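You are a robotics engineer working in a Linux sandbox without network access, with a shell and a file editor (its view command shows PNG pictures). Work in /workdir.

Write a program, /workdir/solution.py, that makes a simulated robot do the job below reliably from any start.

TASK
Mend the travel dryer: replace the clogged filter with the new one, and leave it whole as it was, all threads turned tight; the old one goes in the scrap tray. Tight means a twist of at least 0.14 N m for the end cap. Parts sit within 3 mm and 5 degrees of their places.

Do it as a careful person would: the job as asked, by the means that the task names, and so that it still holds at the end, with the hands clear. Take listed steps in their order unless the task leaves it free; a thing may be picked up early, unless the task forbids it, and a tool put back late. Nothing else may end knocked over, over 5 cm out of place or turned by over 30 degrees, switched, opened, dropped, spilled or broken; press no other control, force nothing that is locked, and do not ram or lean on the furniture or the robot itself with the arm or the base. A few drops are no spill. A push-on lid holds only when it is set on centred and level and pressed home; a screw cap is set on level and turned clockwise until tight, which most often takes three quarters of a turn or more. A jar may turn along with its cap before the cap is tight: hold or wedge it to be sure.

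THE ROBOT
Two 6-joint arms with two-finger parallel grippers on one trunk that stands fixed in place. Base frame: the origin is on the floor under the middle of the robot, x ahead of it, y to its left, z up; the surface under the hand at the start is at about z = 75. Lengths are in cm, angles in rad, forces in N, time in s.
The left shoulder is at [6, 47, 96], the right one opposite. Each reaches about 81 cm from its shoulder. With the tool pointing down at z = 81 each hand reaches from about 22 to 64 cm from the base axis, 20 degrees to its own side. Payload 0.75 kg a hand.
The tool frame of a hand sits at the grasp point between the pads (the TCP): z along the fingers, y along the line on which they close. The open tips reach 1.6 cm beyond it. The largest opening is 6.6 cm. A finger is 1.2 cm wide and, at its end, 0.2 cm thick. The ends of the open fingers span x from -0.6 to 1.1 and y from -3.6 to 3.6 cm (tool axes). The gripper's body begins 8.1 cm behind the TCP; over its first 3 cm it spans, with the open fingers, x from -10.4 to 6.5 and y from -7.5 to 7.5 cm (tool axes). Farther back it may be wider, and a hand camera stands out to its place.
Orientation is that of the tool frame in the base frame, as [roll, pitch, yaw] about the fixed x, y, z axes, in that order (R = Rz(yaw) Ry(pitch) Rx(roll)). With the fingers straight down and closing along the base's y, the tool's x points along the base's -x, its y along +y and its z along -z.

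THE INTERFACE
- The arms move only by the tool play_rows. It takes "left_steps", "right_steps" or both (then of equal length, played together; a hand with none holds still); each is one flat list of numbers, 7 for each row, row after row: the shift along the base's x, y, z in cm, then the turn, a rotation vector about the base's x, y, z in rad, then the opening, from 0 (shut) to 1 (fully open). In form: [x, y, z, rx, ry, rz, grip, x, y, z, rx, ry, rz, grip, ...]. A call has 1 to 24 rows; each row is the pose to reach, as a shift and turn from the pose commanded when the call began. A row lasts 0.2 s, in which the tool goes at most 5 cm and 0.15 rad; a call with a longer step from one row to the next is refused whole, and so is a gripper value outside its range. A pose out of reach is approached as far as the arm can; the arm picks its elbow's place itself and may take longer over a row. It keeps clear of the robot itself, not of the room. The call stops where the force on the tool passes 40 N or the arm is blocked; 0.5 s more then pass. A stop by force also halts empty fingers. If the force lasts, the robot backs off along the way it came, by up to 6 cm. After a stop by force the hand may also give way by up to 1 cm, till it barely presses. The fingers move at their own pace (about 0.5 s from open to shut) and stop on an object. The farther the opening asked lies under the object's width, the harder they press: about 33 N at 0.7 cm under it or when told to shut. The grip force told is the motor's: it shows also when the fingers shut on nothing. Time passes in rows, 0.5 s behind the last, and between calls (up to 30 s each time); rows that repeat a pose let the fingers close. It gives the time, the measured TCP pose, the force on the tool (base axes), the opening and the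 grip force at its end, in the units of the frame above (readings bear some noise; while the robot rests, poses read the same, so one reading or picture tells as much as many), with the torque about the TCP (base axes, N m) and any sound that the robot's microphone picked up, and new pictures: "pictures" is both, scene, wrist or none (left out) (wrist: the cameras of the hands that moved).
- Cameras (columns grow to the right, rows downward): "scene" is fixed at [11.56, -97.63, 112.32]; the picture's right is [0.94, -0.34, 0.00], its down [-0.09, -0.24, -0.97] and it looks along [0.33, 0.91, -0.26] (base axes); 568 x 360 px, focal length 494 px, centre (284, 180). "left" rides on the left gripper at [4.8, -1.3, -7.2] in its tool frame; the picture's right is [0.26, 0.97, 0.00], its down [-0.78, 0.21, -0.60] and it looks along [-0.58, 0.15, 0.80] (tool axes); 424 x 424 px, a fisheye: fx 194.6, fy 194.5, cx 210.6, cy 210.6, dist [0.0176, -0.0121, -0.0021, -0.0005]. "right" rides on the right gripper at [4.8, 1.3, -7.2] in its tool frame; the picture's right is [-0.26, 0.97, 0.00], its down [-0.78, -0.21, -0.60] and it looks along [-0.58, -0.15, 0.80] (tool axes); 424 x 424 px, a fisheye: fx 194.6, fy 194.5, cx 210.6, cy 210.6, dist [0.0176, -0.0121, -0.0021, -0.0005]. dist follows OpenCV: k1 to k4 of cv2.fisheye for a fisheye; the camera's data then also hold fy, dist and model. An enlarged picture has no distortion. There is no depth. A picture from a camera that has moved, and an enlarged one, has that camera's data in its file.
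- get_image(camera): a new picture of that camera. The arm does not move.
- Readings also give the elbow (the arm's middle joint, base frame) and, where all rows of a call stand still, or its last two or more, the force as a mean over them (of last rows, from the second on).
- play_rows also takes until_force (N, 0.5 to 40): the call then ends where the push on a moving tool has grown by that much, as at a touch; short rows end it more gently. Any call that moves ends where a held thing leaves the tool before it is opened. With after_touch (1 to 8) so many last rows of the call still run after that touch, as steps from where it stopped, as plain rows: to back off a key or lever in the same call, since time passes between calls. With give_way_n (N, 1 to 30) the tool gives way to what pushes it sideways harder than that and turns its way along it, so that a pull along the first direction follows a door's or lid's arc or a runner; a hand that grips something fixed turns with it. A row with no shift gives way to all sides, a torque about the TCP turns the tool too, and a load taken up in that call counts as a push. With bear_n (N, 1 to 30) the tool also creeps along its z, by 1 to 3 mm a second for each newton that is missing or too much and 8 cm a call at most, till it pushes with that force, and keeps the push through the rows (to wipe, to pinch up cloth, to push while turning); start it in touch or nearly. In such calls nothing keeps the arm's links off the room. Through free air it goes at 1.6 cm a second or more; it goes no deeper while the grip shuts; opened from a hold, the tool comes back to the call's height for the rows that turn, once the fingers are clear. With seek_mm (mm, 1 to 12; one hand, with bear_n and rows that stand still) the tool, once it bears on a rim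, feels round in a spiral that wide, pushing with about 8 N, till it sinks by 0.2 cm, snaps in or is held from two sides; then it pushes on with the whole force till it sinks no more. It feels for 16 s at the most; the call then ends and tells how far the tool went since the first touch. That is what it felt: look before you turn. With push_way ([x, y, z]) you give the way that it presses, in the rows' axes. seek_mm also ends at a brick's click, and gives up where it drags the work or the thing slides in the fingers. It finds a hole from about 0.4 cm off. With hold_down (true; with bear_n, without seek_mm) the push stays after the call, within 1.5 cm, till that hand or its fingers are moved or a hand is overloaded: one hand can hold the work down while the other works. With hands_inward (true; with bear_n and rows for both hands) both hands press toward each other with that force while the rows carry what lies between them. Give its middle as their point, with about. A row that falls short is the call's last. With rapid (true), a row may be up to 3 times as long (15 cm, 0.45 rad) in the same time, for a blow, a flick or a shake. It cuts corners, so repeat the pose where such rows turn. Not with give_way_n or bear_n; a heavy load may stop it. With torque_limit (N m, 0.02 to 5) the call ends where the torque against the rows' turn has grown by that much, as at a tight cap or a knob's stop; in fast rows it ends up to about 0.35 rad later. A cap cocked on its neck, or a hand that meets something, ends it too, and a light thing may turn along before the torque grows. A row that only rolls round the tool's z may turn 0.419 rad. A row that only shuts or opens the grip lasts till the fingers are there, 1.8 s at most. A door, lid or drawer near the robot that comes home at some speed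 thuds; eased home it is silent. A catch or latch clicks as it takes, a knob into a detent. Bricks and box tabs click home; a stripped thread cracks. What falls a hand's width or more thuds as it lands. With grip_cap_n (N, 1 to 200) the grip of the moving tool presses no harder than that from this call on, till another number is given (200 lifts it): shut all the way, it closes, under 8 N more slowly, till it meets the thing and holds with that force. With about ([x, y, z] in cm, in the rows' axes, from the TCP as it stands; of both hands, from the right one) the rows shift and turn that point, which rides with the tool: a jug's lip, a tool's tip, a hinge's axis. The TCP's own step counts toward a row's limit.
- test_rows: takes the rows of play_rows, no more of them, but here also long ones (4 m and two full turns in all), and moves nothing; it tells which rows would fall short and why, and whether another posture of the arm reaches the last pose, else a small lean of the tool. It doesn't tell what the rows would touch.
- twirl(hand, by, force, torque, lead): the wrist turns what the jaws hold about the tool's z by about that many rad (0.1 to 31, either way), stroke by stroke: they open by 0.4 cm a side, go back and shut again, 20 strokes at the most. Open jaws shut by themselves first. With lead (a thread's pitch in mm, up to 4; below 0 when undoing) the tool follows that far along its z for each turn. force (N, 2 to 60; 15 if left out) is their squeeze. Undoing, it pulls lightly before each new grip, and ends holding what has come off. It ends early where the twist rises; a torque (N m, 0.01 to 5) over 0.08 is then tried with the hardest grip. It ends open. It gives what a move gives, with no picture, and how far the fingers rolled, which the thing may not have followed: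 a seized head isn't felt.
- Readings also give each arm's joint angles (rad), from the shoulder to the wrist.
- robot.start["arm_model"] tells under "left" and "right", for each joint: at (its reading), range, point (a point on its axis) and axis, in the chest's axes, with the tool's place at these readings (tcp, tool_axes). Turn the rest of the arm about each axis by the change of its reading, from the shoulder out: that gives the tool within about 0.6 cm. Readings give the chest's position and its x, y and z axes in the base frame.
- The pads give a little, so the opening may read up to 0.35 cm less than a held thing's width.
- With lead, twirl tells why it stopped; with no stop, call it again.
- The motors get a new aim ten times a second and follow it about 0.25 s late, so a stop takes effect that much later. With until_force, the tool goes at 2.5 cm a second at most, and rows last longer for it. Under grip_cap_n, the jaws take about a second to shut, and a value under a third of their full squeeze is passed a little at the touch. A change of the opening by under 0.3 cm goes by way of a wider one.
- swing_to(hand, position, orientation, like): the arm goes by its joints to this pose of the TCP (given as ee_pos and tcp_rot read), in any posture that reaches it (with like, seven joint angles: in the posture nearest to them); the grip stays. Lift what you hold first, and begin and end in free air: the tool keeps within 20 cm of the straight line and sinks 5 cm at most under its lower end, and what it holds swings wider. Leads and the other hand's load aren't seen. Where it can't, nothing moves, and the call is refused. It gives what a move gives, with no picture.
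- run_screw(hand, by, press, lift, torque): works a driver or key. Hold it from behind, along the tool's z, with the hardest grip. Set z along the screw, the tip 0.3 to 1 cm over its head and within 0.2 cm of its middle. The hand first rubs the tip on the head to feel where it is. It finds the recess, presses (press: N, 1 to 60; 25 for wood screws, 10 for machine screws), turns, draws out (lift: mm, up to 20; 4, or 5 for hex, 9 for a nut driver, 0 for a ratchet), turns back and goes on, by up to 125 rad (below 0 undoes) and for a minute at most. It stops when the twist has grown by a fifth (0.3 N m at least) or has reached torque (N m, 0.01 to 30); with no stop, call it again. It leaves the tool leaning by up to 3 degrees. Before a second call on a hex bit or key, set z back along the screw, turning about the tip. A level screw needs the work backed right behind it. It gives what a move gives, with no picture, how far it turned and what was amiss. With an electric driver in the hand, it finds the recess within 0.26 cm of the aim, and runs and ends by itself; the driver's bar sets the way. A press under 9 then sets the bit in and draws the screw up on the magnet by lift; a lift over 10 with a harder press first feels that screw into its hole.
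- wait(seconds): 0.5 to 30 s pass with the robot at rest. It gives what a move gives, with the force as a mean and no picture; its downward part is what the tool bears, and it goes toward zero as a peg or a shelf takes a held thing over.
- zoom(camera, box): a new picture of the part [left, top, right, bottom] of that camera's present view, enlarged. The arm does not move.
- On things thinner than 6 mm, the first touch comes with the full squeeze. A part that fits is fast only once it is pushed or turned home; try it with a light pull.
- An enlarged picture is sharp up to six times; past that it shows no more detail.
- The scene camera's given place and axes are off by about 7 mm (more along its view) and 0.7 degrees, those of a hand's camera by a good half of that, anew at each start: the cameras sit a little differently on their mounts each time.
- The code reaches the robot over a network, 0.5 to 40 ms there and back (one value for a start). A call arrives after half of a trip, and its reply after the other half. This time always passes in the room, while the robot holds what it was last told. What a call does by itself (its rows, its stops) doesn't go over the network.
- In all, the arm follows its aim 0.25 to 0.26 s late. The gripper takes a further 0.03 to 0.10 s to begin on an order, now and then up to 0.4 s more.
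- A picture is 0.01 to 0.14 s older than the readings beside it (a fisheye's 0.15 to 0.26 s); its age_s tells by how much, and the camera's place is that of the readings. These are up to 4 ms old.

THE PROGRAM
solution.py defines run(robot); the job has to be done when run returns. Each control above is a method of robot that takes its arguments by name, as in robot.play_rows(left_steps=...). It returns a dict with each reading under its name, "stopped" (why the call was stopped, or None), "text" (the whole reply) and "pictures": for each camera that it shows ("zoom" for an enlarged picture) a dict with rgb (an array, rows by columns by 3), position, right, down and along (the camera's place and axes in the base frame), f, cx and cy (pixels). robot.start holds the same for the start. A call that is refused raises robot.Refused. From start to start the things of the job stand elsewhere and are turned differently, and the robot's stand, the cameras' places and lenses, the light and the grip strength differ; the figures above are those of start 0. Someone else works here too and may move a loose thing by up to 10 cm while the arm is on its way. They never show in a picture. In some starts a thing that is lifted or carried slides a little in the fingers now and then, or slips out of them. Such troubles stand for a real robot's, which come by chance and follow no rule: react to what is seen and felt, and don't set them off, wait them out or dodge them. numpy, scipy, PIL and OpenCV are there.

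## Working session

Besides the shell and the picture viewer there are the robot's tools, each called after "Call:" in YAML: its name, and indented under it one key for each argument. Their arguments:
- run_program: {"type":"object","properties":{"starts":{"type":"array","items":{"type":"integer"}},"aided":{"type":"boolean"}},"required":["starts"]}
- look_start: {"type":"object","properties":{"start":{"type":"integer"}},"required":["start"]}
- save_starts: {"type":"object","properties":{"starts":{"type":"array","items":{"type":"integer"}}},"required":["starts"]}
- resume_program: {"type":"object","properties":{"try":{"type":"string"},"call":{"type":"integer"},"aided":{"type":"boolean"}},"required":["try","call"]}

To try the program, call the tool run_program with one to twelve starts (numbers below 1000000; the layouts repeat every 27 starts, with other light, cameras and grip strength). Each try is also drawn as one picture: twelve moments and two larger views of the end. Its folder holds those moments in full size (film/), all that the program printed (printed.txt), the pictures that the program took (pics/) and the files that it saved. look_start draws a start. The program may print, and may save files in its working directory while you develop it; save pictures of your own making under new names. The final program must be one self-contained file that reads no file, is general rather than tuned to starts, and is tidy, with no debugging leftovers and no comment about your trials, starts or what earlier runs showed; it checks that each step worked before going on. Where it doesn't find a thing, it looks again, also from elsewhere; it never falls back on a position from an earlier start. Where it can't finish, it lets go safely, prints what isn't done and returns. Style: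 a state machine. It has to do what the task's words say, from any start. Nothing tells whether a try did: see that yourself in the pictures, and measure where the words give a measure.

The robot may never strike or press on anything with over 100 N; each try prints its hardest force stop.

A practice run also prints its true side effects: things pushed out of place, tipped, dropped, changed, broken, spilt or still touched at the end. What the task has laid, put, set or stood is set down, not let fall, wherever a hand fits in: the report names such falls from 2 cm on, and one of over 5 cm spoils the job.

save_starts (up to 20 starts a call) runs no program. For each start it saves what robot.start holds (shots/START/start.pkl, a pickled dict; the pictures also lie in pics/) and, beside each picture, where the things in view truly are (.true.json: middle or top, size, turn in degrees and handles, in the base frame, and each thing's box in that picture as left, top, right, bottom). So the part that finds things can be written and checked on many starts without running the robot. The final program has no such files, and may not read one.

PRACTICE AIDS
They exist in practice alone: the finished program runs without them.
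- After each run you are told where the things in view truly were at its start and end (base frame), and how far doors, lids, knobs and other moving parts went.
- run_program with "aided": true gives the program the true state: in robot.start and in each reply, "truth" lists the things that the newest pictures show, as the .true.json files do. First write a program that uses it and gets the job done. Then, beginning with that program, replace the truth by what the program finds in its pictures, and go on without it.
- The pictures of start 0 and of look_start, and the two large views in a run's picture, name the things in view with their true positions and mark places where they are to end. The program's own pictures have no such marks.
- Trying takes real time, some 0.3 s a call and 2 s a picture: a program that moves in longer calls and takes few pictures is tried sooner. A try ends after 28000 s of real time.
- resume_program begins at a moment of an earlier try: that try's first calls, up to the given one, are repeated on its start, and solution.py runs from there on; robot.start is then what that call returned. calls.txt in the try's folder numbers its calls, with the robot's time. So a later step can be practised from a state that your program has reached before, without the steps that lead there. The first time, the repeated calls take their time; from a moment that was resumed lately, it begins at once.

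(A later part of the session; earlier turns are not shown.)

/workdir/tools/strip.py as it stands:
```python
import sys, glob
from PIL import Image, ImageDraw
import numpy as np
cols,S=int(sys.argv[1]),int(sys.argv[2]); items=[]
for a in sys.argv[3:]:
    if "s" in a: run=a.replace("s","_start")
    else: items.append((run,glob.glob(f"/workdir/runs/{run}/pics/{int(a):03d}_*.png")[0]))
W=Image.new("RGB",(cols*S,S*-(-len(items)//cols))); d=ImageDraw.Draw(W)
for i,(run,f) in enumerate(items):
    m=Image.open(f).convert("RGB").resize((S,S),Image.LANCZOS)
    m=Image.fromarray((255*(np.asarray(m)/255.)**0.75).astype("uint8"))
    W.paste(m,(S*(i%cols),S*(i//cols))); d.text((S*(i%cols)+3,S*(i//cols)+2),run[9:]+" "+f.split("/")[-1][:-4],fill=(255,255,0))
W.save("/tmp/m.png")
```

Call:
run_program:
  starts: [24465,355729,957533,972951,413512,718370,911799,611074,627815,815115,479182,972365]

```text
start 24465: the program ran to its end; ended at 447 s after 286 calls; force stops 0; side effects: none; picture: runs/066_start24465/film.png
truly, at the start (base frame, cm): cordless travel dryer middle [28.7, -2.5, 83.4], turned -131.0 degrees; new filter middle [37.1, 15.0, 76.5], turned 44.0 degrees; end cap middle [31.3, 0.4, 92.5], turned -131.0 degrees; scrap tray top [31.5, -26.4, 75.4], turned -114.0 degrees; scrap tray middle [31.5, -26.4, 76.4], turned -114.0 degrees; old toothbrush middle [51.0, -3.5, 75.8], turned -10.0 degrees; brush-cleaning rake middle [50.1, 3.0, 75.7], turned 10.0 degrees; sponge middle [50.0, 20.0, 76.6]
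truly, at the end (base frame, cm): cordless travel dryer middle [28.6, -2.1, 83.4], turned -130.0 degrees; end cap middle [31.1, 0.9, 92.5], turned -25.0 degrees; clogged filter middle [31.3, -26.6, 76.9], turned -94.0 degrees; scrap tray top [31.5, -26.4, 75.4], turned -114.0 degrees; scrap tray middle [31.5, -26.4, 76.4], turned -114.0 degrees; sponge middle [50.0, 20.0, 76.6]; dryer leaflet middle [66.5, -28.5, 88.3], turned -90.0 degrees
truly, parts that move: spray bottle trigger turns from 0 (shut) to 20 (open) degrees: -0 at the start, -0 to -0 on the way, -0 at the end; hair dryer switch slides from 0 (shut) to 24 (open) mm: -0 at the start, -0 to -0 on the way, -0 at the end
Done: take out the clogged filter; put it in the scrap tray; put in the new filter and the mesh cage, and turn the end cap tight; take the hands clear

start 355729: the program ran to its end; ended at 443 s after 292 calls; force stops 0; side effects: none; picture: runs/066_start355729/film.png
truly, at the start (base frame, cm): cordless travel dryer middle [33.2, 4.5, 83.4], turned -66.0 degrees; new filter middle [37.3, 31.8, 76.5], turned 52.0 degrees; end cap middle [31.6, 8.1, 92.5], turned -66.0 degrees; scrap tray top [47.2, -17.0, 75.4], turned -77.0 degrees; sponge middle [55.0, 25.0, 76.6]; scrap tray middle [47.2, -17.0, 76.4], turned -77.0 degrees; brush-cleaning rake middle [55.1, 8.0, 75.7], turned 10.0 degrees; hair dryer plug middle [57.8, 47.5, 79.1], turned -90.0 degrees; old toothbrush middle [56.0, 1.5, 75.8], turned -10.0 degrees; lilac hairbrush middle [60.6, 16.0, 76.4], turned 3.0 degrees; plastic cup middle [70.5, 25.0, 80.0], turned -90.0 degrees; top left table drawer middle [40.6, 28.6, 61.9], slid to 0.0 (shut 0.0, open 34.4)
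truly, at the end (base frame, cm): cordless travel dryer middle [32.5, 4.9, 83.4], turned -65.0 degrees; end cap middle [30.8, 8.4, 92.5], turned 30.0 degrees; clogged filter middle [47.7, -15.9, 76.9], turned -85.0 degrees; scrap tray top [47.2, -17.0, 75.4], turned -77.0 degrees; scrap tray middle [47.2, -17.0, 76.4], turned -77.0 degrees; sponge middle [55.0, 25.0, 76.6]; hair dryer plug middle [57.8, 47.5, 79.1], turned -90.0 degrees
truly, parts that move: top left table drawer slides from 0 (shut) to 344 (open) mm: 0 at the start, 0 to 0 on the way, 0 at the end; spray bottle trigger turns from 0 (shut) to 20 (open) degrees: -0 at the start, -0 to -0 on the way, -0 at the end; hair dryer switch slides from 0 (shut) to 24 (open) mm: -0 at the start, -0 to -0 on the way, -0 at the end
Done: take out the clogged filter; put it in the scrap tray; put in the new filter and the mesh cage, and turn the end cap tight; take the hands clear

start 957533: the program ran to its end; ended at 434 s after 276 calls; force stops 0; side effects: none; picture: runs/066_start957533/film.png
truly, at the start (base frame, cm): cordless travel dryer middle [32.9, 7.0, 83.4], turned -39.0 degrees; new filter middle [30.6, 21.7, 76.5], turned -97.0 degrees; end cap middle [29.9, 9.5, 92.5], turned -39.0 degrees; scrap tray top [30.5, -14.8, 75.4], turned -75.0 degrees; scrap tray middle [30.5, -14.8, 76.4], turned -75.0 degrees; old toothbrush middle [56.0, 6.5, 75.8], turned -10.0 degrees; brush-cleaning rake middle [55.1, 13.0, 75.7], turned 10.0 degrees
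truly, at the end (base frame, cm): cordless travel dryer middle [33.1, 7.5, 83.4], turned -39.0 degrees; end cap middle [30.1, 10.0, 92.5], turned 114.0 degrees; clogged filter middle [30.6, -14.3, 76.9], turned -16.0 degrees; scrap tray top [30.5, -14.8, 75.4], turned -75.0 degrees; scrap tray middle [30.5, -14.8, 76.4], turned -75.0 degrees; sponge middle [55.0, 30.0, 76.6]; brush-cleaning rake middle [55.1, 13.0, 75.7], turned 10.0 degrees
truly, parts that move: top left table drawer slides from 0 (shut) to 344 (open) mm: 0 at the start, 0 to 0 on the way, 0 at the end; centre table drawer slides from 0 (shut) to 344 (open) mm: 0 at the start, 0 to 0 on the way, 0 at the end; spray bottle trigger turns from 0 (shut) to 20 (open) degrees: -0 at the start, -0 to -0 on the way, -0 at the end; hair dryer switch slides from 0 (shut) to 24 (open) mm: -0 at the start, -0 to -0 on the way, -0 at the end
Done: take out the clogged filter; put it in the scrap tray; put in the new filter and the mesh cage, and turn the end cap tight; take the hands clear

start 972951: the program ran to its end; ended at 445 s after 291 calls; force stops 0; side effects: none; picture: runs/066_start972951/film.png
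truly, at the start (base frame, cm): cordless travel dryer middle [33.0, 9.4, 83.4], turned -96.0 degrees; new filter middle [38.8, 30.1, 76.5], turned 75.0 degrees; end cap middle [33.4, 13.3, 92.5], turned -96.0 degrees; scrap tray top [31.2, -14.6, 75.4], turned -80.0 degrees; mint hairbrush middle [62.6, -49.8, 76.4], turned 6.0 degrees; flat hair tangle middle [66.7, -49.5, 78.2]; pink hairbrush middle [62.9, -61.8, 76.4], turned -5.0 degrees; round hair tangle middle [70.6, -48.8, 78.2]; long hair tangle middle [67.4, -61.7, 78.2]; dryer leaflet middle [66.5, -23.5, 88.3], turned -90.0 degrees; sponge middle [50.0, 25.0, 76.6]; scrap tray middle [31.2, -14.6, 76.4], turned -80.0 degrees; spray bottle trigger middle [65.3, 49.5, 97.5], turned to -0.0 degrees (shut 0.0, open 20.0)
truly, at the end (base frame, cm): cordless travel dryer middle [32.4, 9.8, 83.4], turned -94.0 degrees; end cap middle [32.7, 13.7, 92.5], turned 15.0 degrees; clogged filter middle [31.3, -14.5, 76.9], turned -61.0 degrees; scrap tray top [31.2, -14.6, 75.4], turned -80.0 degrees; scrap tray middle [31.2, -14.6, 76.4], turned -80.0 degrees; sponge middle [50.0, 25.0, 76.6]; hair dryer plug middle [52.8, 47.5, 79.1], turned -90.0 degrees; dryer leaflet middle [66.5, -23.5, 88.3], turned -90.0 degrees; brush-cleaning rake middle [50.1, 8.0, 75.7], turned 10.0 degrees; lilac hairbrush middle [55.6, 16.0, 76.4], turned 3.0 degrees
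truly, parts that move: spray bottle trigger turns from 0 (shut) to 20 (open) degrees: -0 at the start, -0 to -0 on the way, -0 at the end; hair dryer switch slides from 0 (shut) to 24 (open) mm: -0 at the start, -0 to -0 on the way, -0 at the end
Done: take out the clogged filter; put it in the scrap tray; put in the new filter and the mesh cage, and turn the end cap tight; take the hands clear

start 413512: the program ran to its end; ended at 443 s after 288 calls; force stops 0; side effects: none; picture: runs/066_start413512/film.png
truly, at the start (base frame, cm): cordless travel dryer middle [27.2, -5.5, 83.4], turned -74.0 degrees; new filter middle [29.4, 9.8, 76.5], turned -176.0 degrees; end cap middle [26.1, -1.7, 92.5], turned -74.0 degrees; scrap tray top [31.3, -28.3, 75.4], turned -118.0 degrees; scrap tray middle [31.3, -28.3, 76.4], turned -118.0 degrees; brush-cleaning rake middle [50.1, -2.0, 75.7], turned 10.0 degrees; sponge middle [50.0, 15.0, 76.6]; old toothbrush middle [51.0, -8.5, 75.8], turned -10.0 degrees; lilac hairbrush middle [55.6, 6.0, 76.4], turned 3.0 degrees
truly, at the end (base frame, cm): cordless travel dryer middle [26.3, -5.1, 83.4], turned -73.0 degrees; end cap middle [25.1, -1.4, 92.5], turned -13.0 degrees; clogged filter middle [31.4, -27.7, 76.9], turned -16.0 degrees; scrap tray top [31.3, -28.3, 75.4], turned -118.0 degrees; scrap tray middle [31.3, -28.3, 76.4], turned -118.0 degrees; hair dryer plug middle [52.8, 37.5, 79.1], turned -90.0 degrees; sponge middle [50.0, 15.0, 76.6]; old toothbrush middle [51.0, -8.5, 75.8], turned -10.0 degrees; dryer leaflet middle [68.5, -33.5, 88.3], turned -89.0 degrees
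truly, parts that move: spray bottle trigger turns from 0 (shut) to 20 (open) degrees: -0 at the start, -0 to -0 on the way, -0 at the end; hair dryer switch slides from 0 (shut) to 24 (open) mm: -0 at the start, -0 to -0 on the way, -0 at the end
Done: take out the clogged filter; put it in the scrap tray; put in the new filter and the mesh cage, and turn the end cap tight; take the hands clear

start 718370: the program ran to its end; ended at 457 s after 294 calls; force stops 0; side effects: none; picture: runs/066_start718370/film.png
truly, at the start (base frame, cm): cordless travel dryer middle [35.3, 5.1, 83.4], turned -96.0 degrees; new filter middle [31.2, 22.5, 76.5], turned -141.0 degrees; end cap middle [35.7, 9.0, 92.5], turned -96.0 degrees; scrap tray top [43.1, -17.6, 75.4], turned -104.0 degrees; scrap tray middle [43.1, -17.6, 76.4], turned -104.0 degrees; sponge middle [55.0, 25.0, 76.6]; old toothbrush middle [56.0, 1.5, 75.8], turned -10.0 degrees
truly, at the end (base frame, cm): cordless travel dryer middle [35.3, 5.2, 83.4], turned -96.0 degrees; end cap middle [35.7, 9.1, 92.5], turned 27.0 degrees; clogged filter middle [43.8, -17.7, 76.9], turned -155.0 degrees; scrap tray top [43.1, -17.5, 75.4], turned -104.0 degrees; scrap tray middle [43.1, -17.5, 76.4], turned -104.0 degrees; sponge middle [55.0, 25.0, 76.6]; hair dryer plug middle [57.8, 47.5, 79.1], turned -90.0 degrees; spray bottle trigger middle [70.3, 49.5, 97.5], turned to -0.0 degrees (shut 0.0, open 20.0)
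truly, parts that move: spray bottle trigger turns from 0 (shut) to 20 (open) degrees: -0 at the start, -0 to -0 on the way, -0 at the end; top left table drawer slides from 0 (shut) to 344 (open) mm: 0 at the start, 0 to 0 on the way, 0 at the end; centre table drawer slides from 0 (shut) to 344 (open) mm: 0 at the start, 0 to 0 on the way, 0 at the end; middle left table drawer slides from 0 (shut) to 344 (open) mm: 0 at the start, 0 to 0 on the way, 0 at the end; hair dryer switch slides from 0 (shut) to 24 (open) mm: -0 at the start, -0 to -0 on the way, -0 at the end
Done: take out the clogged filter; put it in the scrap tray; put in the new filter and the mesh cage, and turn the end cap tight; take the hands clear

start 911799: the program ran to its end; ended at 447 s after 290 calls; force stops 0; side effects: none; picture: runs/066_start911799/film.png
truly, at the start (base frame, cm): cordless travel dryer middle [33.3, 10.9, 83.4], turned -145.0 degrees; new filter middle [36.3, 34.1, 76.5], turned -113.0 degrees; end cap middle [36.5, 13.1, 92.5], turned -145.0 degrees; scrap tray top [46.0, -10.0, 75.4], turned -68.0 degrees; scrap tray middle [46.0, -10.0, 76.4], turned -68.0 degrees; old toothbrush middle [56.0, 6.5, 75.8], turned -10.0 degrees; brush-cleaning rake middle [55.1, 13.0, 75.7], turned 10.0 degrees
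truly, at the end (base frame, cm): cordless travel dryer middle [32.5, 11.5, 83.4], turned -143.0 degrees; end cap middle [35.6, 13.8, 92.5], turned 12.0 degrees; clogged filter middle [46.1, -10.1, 76.9], turned -127.0 degrees; scrap tray top [46.0, -10.0, 75.4], turned -68.0 degrees; sponge middle [55.0, 30.0, 76.6]; scrap tray middle [46.0, -10.0, 76.4], turned -68.0 degrees; brush-cleaning rake middle [55.1, 13.0, 75.7], turned 10.0 degrees; hair dryer plug middle [57.8, 52.5, 79.1], turned -90.0 degrees
truly, parts that move: spray bottle trigger turns from 0 (shut) to 20 (open) degrees: -0 at the start, -0 to -0 on the way, -0 at the end; hair dryer switch slides from 0 (shut) to 24 (open) mm: -0 at the start, -0 to -0 on the way, -0 at the end
Done: take out the clogged filter; put it in the scrap tray; put in the new filter and the mesh cage, and turn the end cap tight; take the hands clear

start 611074: the program ran to its end; ended at 433 s after 274 calls; force stops 0; side effects: none; picture: runs/066_start611074/film.png
truly, at the start (base frame, cm): cordless travel dryer middle [27.8, 8.2, 83.4], turned -107.0 degrees; new filter middle [32.3, 32.4, 76.5], turned 8.0 degrees; end cap middle [29.0, 11.9, 92.5], turned -107.0 degrees; scrap tray top [30.5, -16.0, 75.4], turned -85.0 degrees; mint hairbrush middle [62.6, -44.8, 76.4], turned 6.0 degrees; flat hair tangle middle [66.7, -44.5, 78.2]; sponge middle [50.0, 30.0, 76.6]; pink hairbrush middle [62.9, -56.8, 76.4], turned -5.0 degrees; long hair tangle middle [67.4, -56.7, 78.2]; round hair tangle middle [70.6, -43.8, 78.2]; hair dryer plug middle [52.8, 52.5, 79.1], turned -90.0 degrees; spray bottle trigger middle [65.3, 54.5, 97.5], turned to -0.0 degrees (shut 0.0, open 20.0);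 brush-cleaning rake middle [50.1, 13.0, 75.7], turned 10.0 degrees; scrap tray middle [30.5, -16.0, 76.4], turned -85.0 degrees; lilac hairbrush middle [55.6, 21.0, 76.4], turned 3.0 degrees; dryer leaflet middle [66.5, -18.5, 88.3], turned -90.0 degrees
truly, at the end (base frame, cm): cordless travel dryer middle [26.8, 8.7, 83.4], turned -105.0 degrees; end cap middle [27.8, 12.5, 92.5], turned 7.0 degrees; clogged filter middle [30.3, -16.0, 76.9], turned -69.0 degrees; scrap tray top [30.5, -16.0, 75.4], turned -85.0 degrees; scrap tray middle [30.5, -16.0, 76.4], turned -85.0 degrees; sponge middle [50.0, 30.0, 76.6]; hair dryer plug middle [52.8, 52.5, 79.1], turned -90.0 degrees; brush-cleaning rake middle [50.1, 13.0, 75.7], turned 10.0 degrees; lilac hairbrush middle [55.6, 21.0, 76.4], turned 3.0 degrees; plastic cup middle [65.5, 30.0, 80.0], turned -90.0 degrees; dryer leaflet middle [66.5, -18.5, 88.3], turned -90.0 degrees; old toothbrush middle [51.0, 6.5, 75.8], turned -10.0 degrees
truly, parts that move: spray bottle trigger turns from 0 (shut) to 20 (open) degrees: -0 at the start, -0 to -0 on the way, -0 at the end; hair dryer switch slides from 0 (shut) to 24 (open) mm: -0 at the start, -0 to -0 on the way, -0 at the end
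Done: take out the clogged filter; put it in the scrap tray; put in the new filter and the mesh cage, and turn the end cap tight; take the hands clear

start 627815: the program ran to its end; ended at 478 s after 307 calls; force stops 0; side effects: none; picture: runs/066_start627815/film.png
truly, at the start (base frame, cm): cordless travel dryer middle [25.3, 1.5, 83.4], turned -84.0 degrees; new filter middle [38.4, 3.2, 76.5], turned -167.0 degrees; end cap middle [24.9, 5.4, 92.5], turned -84.0 degrees; scrap tray top [27.0, -20.1, 75.4], turned -108.0 degrees; scrap tray middle [27.0, -20.1, 76.4], turned -108.0 degrees; sponge middle [50.0, 20.0, 76.6]; old toothbrush middle [51.0, -3.5, 75.8], turned -10.0 degrees; brush-cleaning rake middle [50.1, 3.0, 75.7], turned 10.0 degrees; lilac hairbrush middle [55.6, 11.0, 76.4], turned 3.0 degrees; hair dryer plug middle [52.8, 42.5, 79.1], turned -90.0 degrees; plastic cup middle [65.5, 20.0, 80.0], turned -90.0 degrees
truly, at the end (base frame, cm): cordless travel dryer middle [24.4, 1.9, 83.4], turned -81.0 degrees; end cap middle [23.8, 5.8, 92.5], turned 29.0 degrees; clogged filter middle [26.2, -18.8, 76.9], turned -48.0 degrees; scrap tray top [27.0, -20.1, 75.4], turned -108.0 degrees; scrap tray middle [27.0, -20.1, 76.4], turned -108.0 degrees; hair dryer plug middle [52.8, 42.5, 79.1], turned -90.0 degrees; sponge middle [50.0, 20.0, 76.6]; dryer leaflet middle [66.5, -28.5, 88.3], turned -90.0 degrees
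truly, parts that move: spray bottle trigger turns from 0 (shut) to 20 (open) degrees: -0 at the start, -0 to -0 on the way, -0 at the end; hair dryer switch slides from 0 (shut) to 24 (open) mm: -0 at the start, -0 to -0 on the way, -0 at the end
Done: take out the clogged filter; put it in the scrap tray; put in the new filter and the mesh cage, and turn the end cap tight; take the hands clear

start 815115: the program ran to its end; ended at 446 s after 290 calls; force stops 0; side effects: none; picture: runs/066_start815115/film.png
truly, at the start (base frame, cm): cordless travel dryer middle [27.0, 5.7, 83.4], turned -90.0 degrees; new filter middle [30.2, 23.1, 76.5], turned -38.0 degrees; end cap middle [27.0, 9.6, 92.5], turned -90.0 degrees; scrap tray top [31.0, -22.8, 75.4], turned -127.0 degrees; scrap tray middle [31.0, -22.8, 76.4], turned -127.0 degrees; old toothbrush middle [51.0, -3.5, 75.8], turned -10.0 degrees; brush-cleaning rake middle [50.1, 3.0, 75.7], turned 10.0 degrees; sponge middle [50.0, 20.0, 76.6]; lilac hairbrush middle [55.6, 11.0, 76.4], turned 3.0 degrees
truly, at the end (base frame, cm): cordless travel dryer middle [26.9, 6.0, 83.4], turned -89.0 degrees; end cap middle [26.9, 9.9, 92.5], turned 20.0 degrees; clogged filter middle [30.9, -22.4, 76.9], turned -163.0 degrees; scrap tray top [31.0, -22.8, 75.4], turned -127.0 degrees; scrap tray middle [31.0, -22.8, 76.4], turned -127.0 degrees; hair dryer plug middle [52.8, 42.5, 79.1], turned -90.0 degrees; sponge middle [50.0, 20.0, 76.6]; dryer leaflet middle [66.4, -28.4, 88.3], turned -90.0 degrees
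truly, parts that move: spray bottle trigger turns from 0 (shut) to 20 (open) degrees: -0 at the start, -0 to -0 on the way, -0 at the end; centre table drawer slides from 0 (shut) to 344 (open) mm: 0 at the start, 0 to 0 on the way, 0 at the end; middle left table drawer slides from 0 (shut) to 344 (open) mm: 0 at the start, 0 to 0 on the way, 0 at the end; hair dryer switch slides from 0 (shut) to 24 (open) mm: -0 at the start, -0 to -0 on the way, -0 at the end
Done: take out the clogged filter; put it in the scrap tray; put in the new filter and the mesh cage, and turn the end cap tight; take the hands clear

start 479182: the program ran to its end; ended at 452 s after 296 calls; force stops 0; side effects: none; picture: runs/066_start479182/film.png
truly, at the start (base frame, cm): cordless travel dryer middle [27.9, 12.1, 83.4], turned -123.0 degrees; new filter middle [28.5, 36.9, 76.5], turned -178.0 degrees; end cap middle [30.0, 15.3, 92.5], turned -123.0 degrees; scrap tray top [35.1, -9.0, 75.4], turned -67.0 degrees; scrap tray middle [35.1, -9.0, 76.4], turned -67.0 degrees; old toothbrush middle [51.0, 11.5, 75.8], turned -10.0 degrees; brush-cleaning rake middle [50.1, 18.0, 75.7], turned 10.0 degrees; sponge middle [50.0, 35.0, 76.6]
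truly, at the end (base frame, cm): cordless travel dryer middle [27.2, 12.6, 83.4], turned -122.0 degrees; end cap middle [29.3, 15.9, 92.5], turned -10.0 degrees; clogged filter middle [35.3, -8.6, 76.9], turned -96.0 degrees; scrap tray top [35.2, -9.0, 75.4], turned -67.0 degrees; sponge middle [50.0, 35.0, 76.6]; scrap tray middle [35.2, -9.0, 76.4], turned -67.0 degrees; brush-cleaning rake middle [50.1, 18.0, 75.7], turned 10.0 degrees; lilac hairbrush middle [55.6, 26.0, 76.4], turned 3.0 degrees; old toothbrush middle [51.0, 11.5, 75.8], turned -10.0 degrees; hair dryer plug middle [52.8, 57.5, 79.1], turned -90.0 degrees
truly, parts that move: spray bottle trigger turns from 0 (shut) to 20 (open) degrees: -0 at the start, -0 to -0 on the way, -0 at the end; hair dryer switch slides from 0 (shut) to 24 (open) mm: -0 at the start, -0 to -0 on the way, -0 at the end
Done: take out the clogged filter; put it in the scrap tray; put in the new filter and the mesh cage, and turn the end cap tight; take the hands clear

start 972365: the program ran to its end; ended at 466 s after 294 calls; force stops 0; side effects: none; picture: runs/066_start972365/film.png
truly, at the start (base frame, cm): cordless travel dryer middle [25.3, 6.5, 83.4], turned -85.0 degrees; new filter middle [36.7, -1.4, 76.5], turned -111.0 degrees; end cap middle [25.0, 10.4, 92.5], turned -85.0 degrees; scrap tray top [38.2, -15.4, 75.4], turned -86.0 degrees; scrap tray middle [38.2, -15.4, 76.4], turned -86.0 degrees; old toothbrush middle [51.0, 1.5, 75.8], turned -10.0 degrees; brush-cleaning rake middle [50.1, 8.0, 75.7], turned 10.0 degrees; sponge middle [50.0, 25.0, 76.6]; lilac hairbrush middle [55.6, 16.0, 76.4], turned 3.0 degrees
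truly, at the end (base frame, cm): cordless travel dryer middle [24.7, 6.9, 83.4], turned -85.0 degrees; end cap middle [24.4, 10.8, 92.5], turned 33.0 degrees; clogged filter middle [38.8, -15.1, 76.9], turned -78.0 degrees; scrap tray top [38.2, -15.3, 75.4], turned -86.0 degrees; scrap tray middle [38.2, -15.3, 76.4], turned -86.0 degrees; sponge middle [50.0, 25.0, 76.6]; dryer leaflet middle [66.5, -23.5, 88.3], turned -90.0 degrees; brush-cleaning rake middle [50.1, 8.0, 75.7], turned 10.0 degrees; lilac hairbrush middle [55.6, 16.0, 76.4], turned 3.0 degrees
truly, parts that move: spray bottle trigger turns from 0 (shut) to 20 (open) degrees: -0 at the start, -0 to -0 on the way, -0 at the end; hair dryer switch slides from 0 (shut) to 24 (open) mm: -0 at the start, -0 to -0 on the way, -0 at the end
Done: take out the clogged filter; put it in the scrap tray; put in the new filter and the mesh cage, and turn the end cap tight; take the hands clear
```

```bash
cd /workdir && cmp solution.py /tmp/solution_066.py && cat tools/ends.py && ls runs/066_start24465/pics | grep png | tr '\n' ' ' | cut -c700-; python3 tools/digest.py 063 | grep twist | cut -c1-150
```

```text
import sys, glob, os
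from PIL import Image, ImageDraw
import numpy as np
runs=sorted(glob.glob(f"/workdir/runs/{sys.argv[1]}_start*")); S=170
W=Image.new("RGB",(8*S,S*((len(runs)+1)//2))); d=ImageDraw.Draw(W)
for k,r in enumerate(runs):
    pics=sorted(os.path.basename(p) for p in glob.glob(r+"/pics/*.png"))
    lefts=[i for i,p in enumerate(pics) if p.endswith("left.png")]
    rights=[i for i,p in enumerate(pics) if p.endswith("right.png")]
    # the right hand's look at the tray follows the zoom on the set-down filter
    chosen=[pics[rights[-2]-1] if len(rights)>2 else pics[0], pics[lefts[-2]-1], pics[lefts[-1]-1], pics[-1]]
    for j,n in enumerate(chosen):
        m=Image.open(f"{r}/pics/{n}").convert("RGB").resize((S,S),Image.LANCZOS)
        m=Image.fromarray((255*(np.asarray(m)/255.)**0.75).astype("uint8"))
        x,y=S*(4*(k%2)+j),S*(k//2); W.paste(m,(x,y)); d.text((x+3,y+2),(r.split("start")[-1]+" " if j==0 else "")+n[:-4],fill=(255,255,0))
W.save("/tmp/m.png")
right.png 171_zoom.png 177_zoom.png 179_right.png 182_zoom.png 183_right.png 187_zoom.png 191_left.png 192_zoom.png 197_left.png 198_zoom.png 200_zoom.png 202_zoom.png 208_zoom.png 210_zoom.png 212_zoom.png 214_zoom.png 219_zoom.png 223_left.png 224_zoom.png 226_zoom.png 228_zoom.png 234_zoom.png 236_zoom.png 238_zoom.png 240_zoom.png 244_zoom.png 249_left.png 250_zoom.png 252_zoom.png 254_zoom.png 256_zoom.png 262_zoom.png 264_zoom.png 266_zoom.png 268_zoom.png 270_zoom.png 280_zoom.png 283_zoom.png 285_zoom.png 287_zoom.png 289_zoom.png 300_zoom.png 302_zoom.png 304_zoom.png 325_left.png 326_zoom.png 
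063_start193686 twist [-0.05, 0.31, 0.35, 0.39, 0.39, 0.37, 0.79] offs 12 takes 5 holds 2 Fmax 16 loadfail 0 cpu 22 calls 284 []
063_start5 twist [-0.08, 0.36, 0.55] offs 11 takes 5 holds 2 Fmax 17 loadfail 0 cpu 21 calls 288 []
063_start515469 twist [-0.06, 0.32, 0.41, 0.48] offs 14 takes 5 holds 2 Fmax 19 loadfail 0 cpu 25 calls 298 []
063_start548637 twist [-0.19, 0.17, 0.31, 0.32, 0.34, 0.39, 0.39, 0.4, 0.35, 0.38, 0.42, 0.62] offs 10 takes 5 holds 2 Fmax 10 loadfail 0 cpu 22 calls
063_start674413 twist [0.13, 0.43] offs 16 takes 5 holds 2 Fmax 18 loadfail 0 cpu 24 calls 304 []
063_start815951 twist [0.13, 0.34, 0.3, 0.32, 0.37, 0.52] offs 17 takes 5 holds 2 Fmax 12 loadfail 0 cpu 23 calls 299 []
063_start886302 twist [0.1, 0.33, 0.36, 0.37, 0.33, 0.82] offs 14 takes 5 holds 2 Fmax 12 loadfail 0 cpu 21 calls 287 []
063_start888861 twist [0.21, 0.29, 0.28, 0.32, 0.35, 0.35, 0.37, 0.33, 0.39, 0.39, 0.34, 0.34, 0.35, 0.37, -0.07, 0.41, 0.38, 0.34, 0.35, 0.36, 0.59] 
```

```bash
cd /workdir && sed -i 's/chosen=\[.*/chosen=[pics[max(i for i in rights if i<lefts[-5] and pics[i-1].endswith("zoom.png") and int(pics[i][:3])-int(pics[i-1][:3])>1 and red(r,pics[i-1]))-1], pics[lefts[-3]-1], pics[lefts[-2]-1], pics[-1]]/' tools/ends.py && sed -i '3a def red(r,n):\n    a=np.asarray(Image.open(f"{r}/pics/{n}").convert("RGB"),float); return (a[...,0]>1.6*a[...,1]+5).mean()>0.3' tools/ends.py && python3 tools/ends.py 066
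```

```text
(no output)
```

View /tmp/m.png

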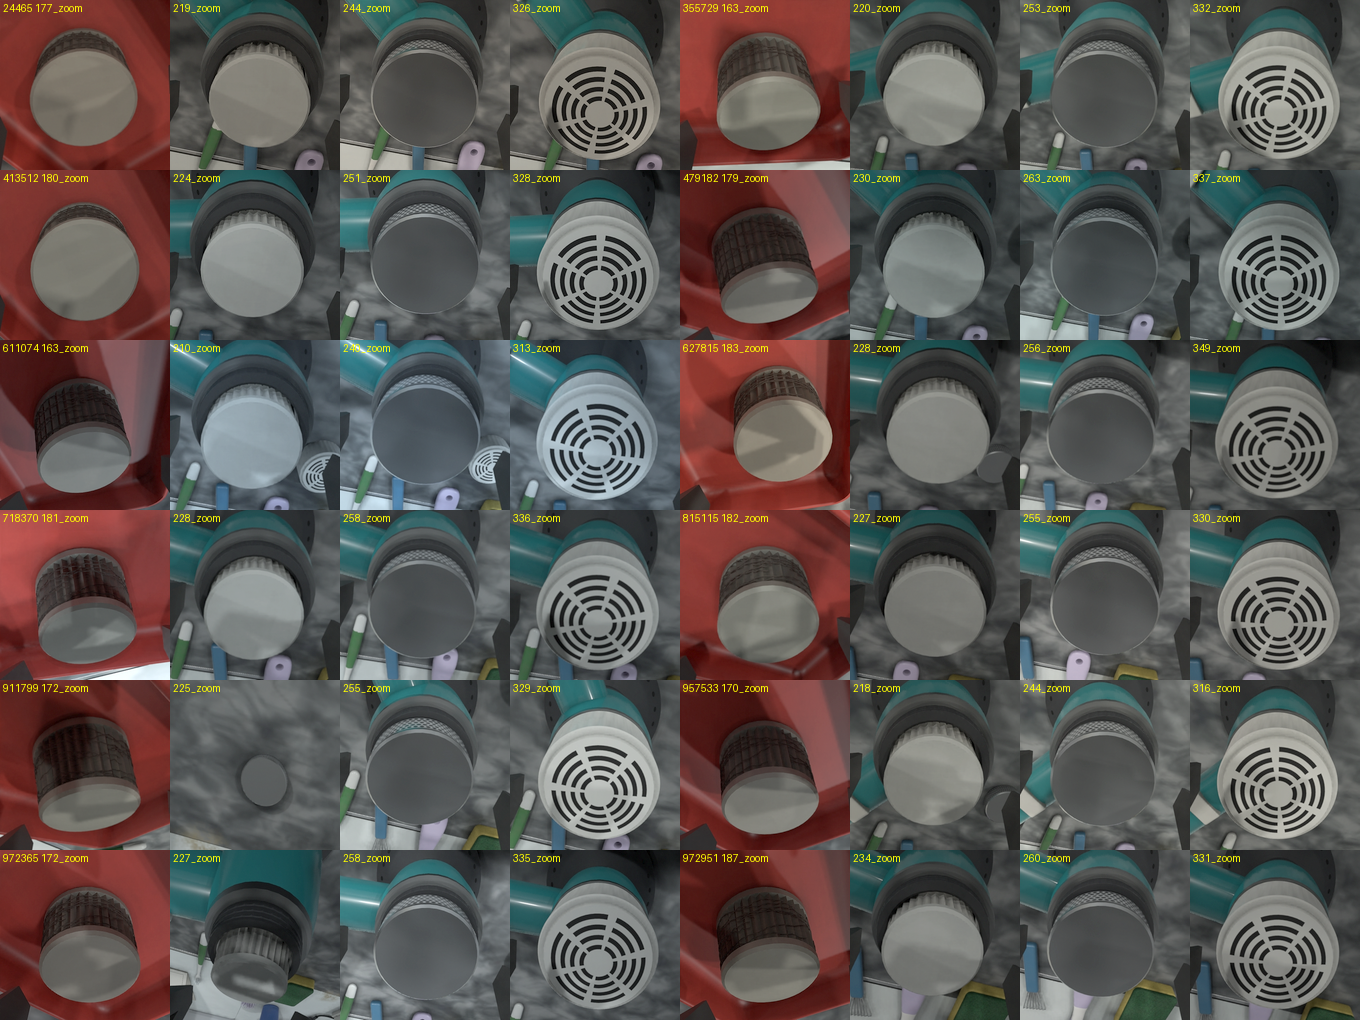

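```bash
cd /workdir && L=$(ls runs/066_start911799/pics | grep png | cut -c1-3 | sed 's/^0*//' | awk '$1>=212 && $1<=236' | head -12 | tr '\n' ' '); echo $L; python3 tools/strip.py 6 230 066s911799 $L; grep -c . runs/066_start*/printed.txt; grep -h Trouble runs/066_start*/printed.txt
```

```text
215 219 220 221 222 224 225 228 229 231 233 235
runs/066_start24465/printed.txt:1
runs/066_start355729/printed.txt:1
runs/066_start413512/printed.txt:1
runs/066_start479182/printed.txt:1
runs/066_start611074/printed.txt:1
runs/066_start627815/printed.txt:1
runs/066_start718370/printed.txt:1
runs/066_start815115/printed.txt:1
runs/066_start911799/printed.txt:1
runs/066_start957533/printed.txt:1
runs/066_start972365/printed.txt:1
runs/066_start972951/printed.txt:1
```

View /tmp/m.png

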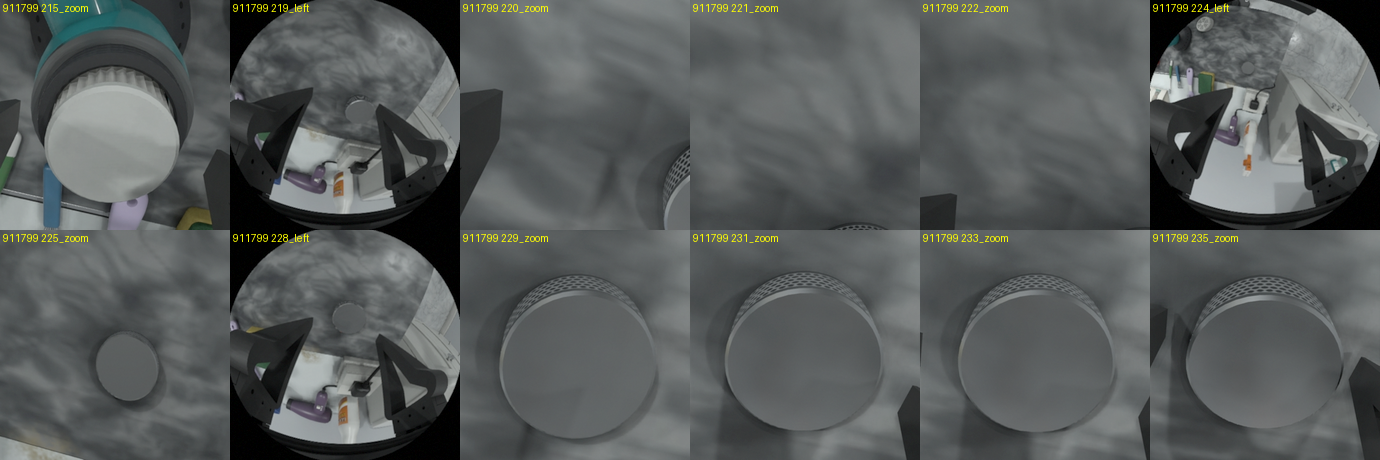

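View /workdir/runs/066_start911799/film.png

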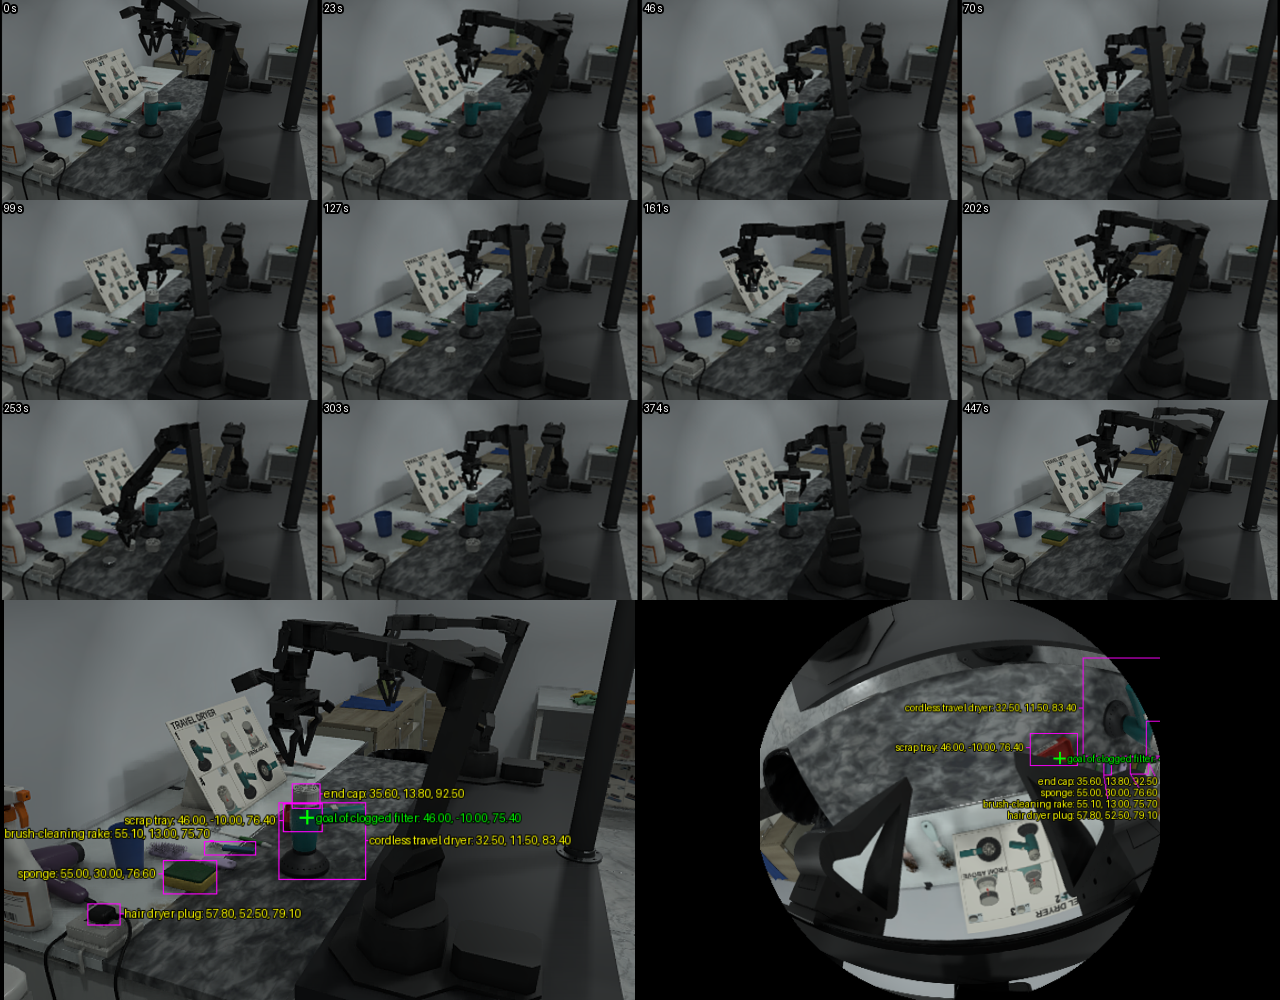

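```bash
cd /workdir && for r in runs/066_start*; do echo "$r left-looks $(ls $r/pics/*_left.png | wc -l) right-looks $(ls $r/pics/*_right.png | wc -l) same-file $(cmp -s $r/solution.py solution.py && echo yes)"; done; sed -n 1,30p solution.py; grep -n -i -E "#|debug|trial|start [0-9]|run [0-9]" solution.py; python3 -m py_compile solution.py && echo compiles
```

```text
runs/066_start24465 left-looks 15 right-looks 8 same-file yes
runs/066_start355729 left-looks 18 right-looks 8 same-file yes
runs/066_start413512 left-looks 16 right-looks 8 same-file yes
runs/066_start479182 left-looks 17 right-looks 8 same-file yes
runs/066_start611074 left-looks 16 right-looks 8 same-file yes
runs/066_start627815 left-looks 16 right-looks 8 same-file yes
runs/066_start718370 left-looks 16 right-looks 8 same-file yes
runs/066_start815115 left-looks 15 right-looks 9 same-file yes
runs/066_start911799 left-looks 17 right-looks 7 same-file yes
runs/066_start957533 left-looks 16 right-looks 9 same-file yes
runs/066_start972365 left-looks 20 right-looks 10 same-file yes
runs/066_start972951 left-looks 16 right-looks 6 same-file yes
"""Replaces the clogged filter of the travel dryer.

The dryer stands on its nozzle. The right hand steadies it by the handle while the left one takes off the
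end cap and the mesh cage. The right hand sets the clogged filter in the scrap tray; the left one puts in
the new filter, puts the cage and the cap back and turns the cap tight. Things are found by fitting their
edges to the pictures of the hands' cameras. Lengths are in cm, angles in rad.
"""

import copy
import math

import cv2
import numpy as np
from scipy.spatial.transform import Rotation

UP = np.array([0.0, 0.0, 1.0])
TOOL_DOWN = np.diag([-1.0, 1.0, -1.0])
LEVEL = np.eye(3)
FULL_OPENING = 6.62
TABLE = 75.0


class Trouble(Exception):
    """A step did not work."""


def turn(vector):
    return Rotation.from_rotvec(vector).as_matrix()


compiles
```

```bash
cd /workdir && f(){ ls runs/066_start$1/pics/*_left.png | sed 's/.*\///' | cut -c1-3 | sed 's/^0*//' | tail -n +3 | tr '\n' ' '; }; python3 tools/strip.py 9 165 066s972365 $(f 972365) 066s355729 $(f 355729) 066s479182 $(f 479182)
```

```text
(no output)
```

View /tmp/m.png

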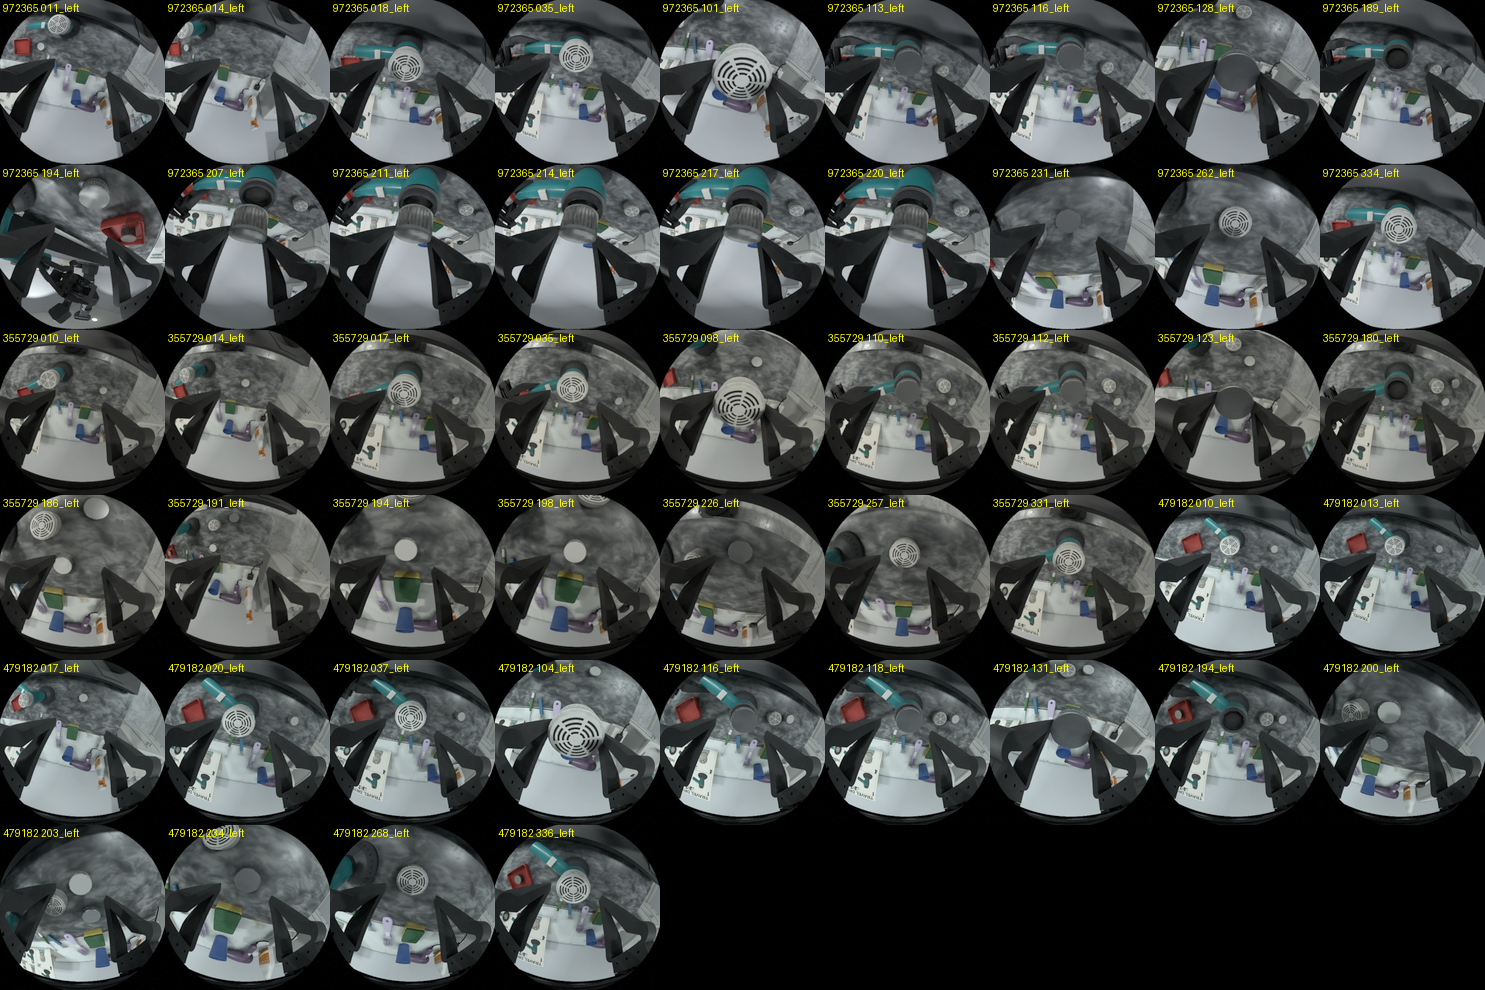

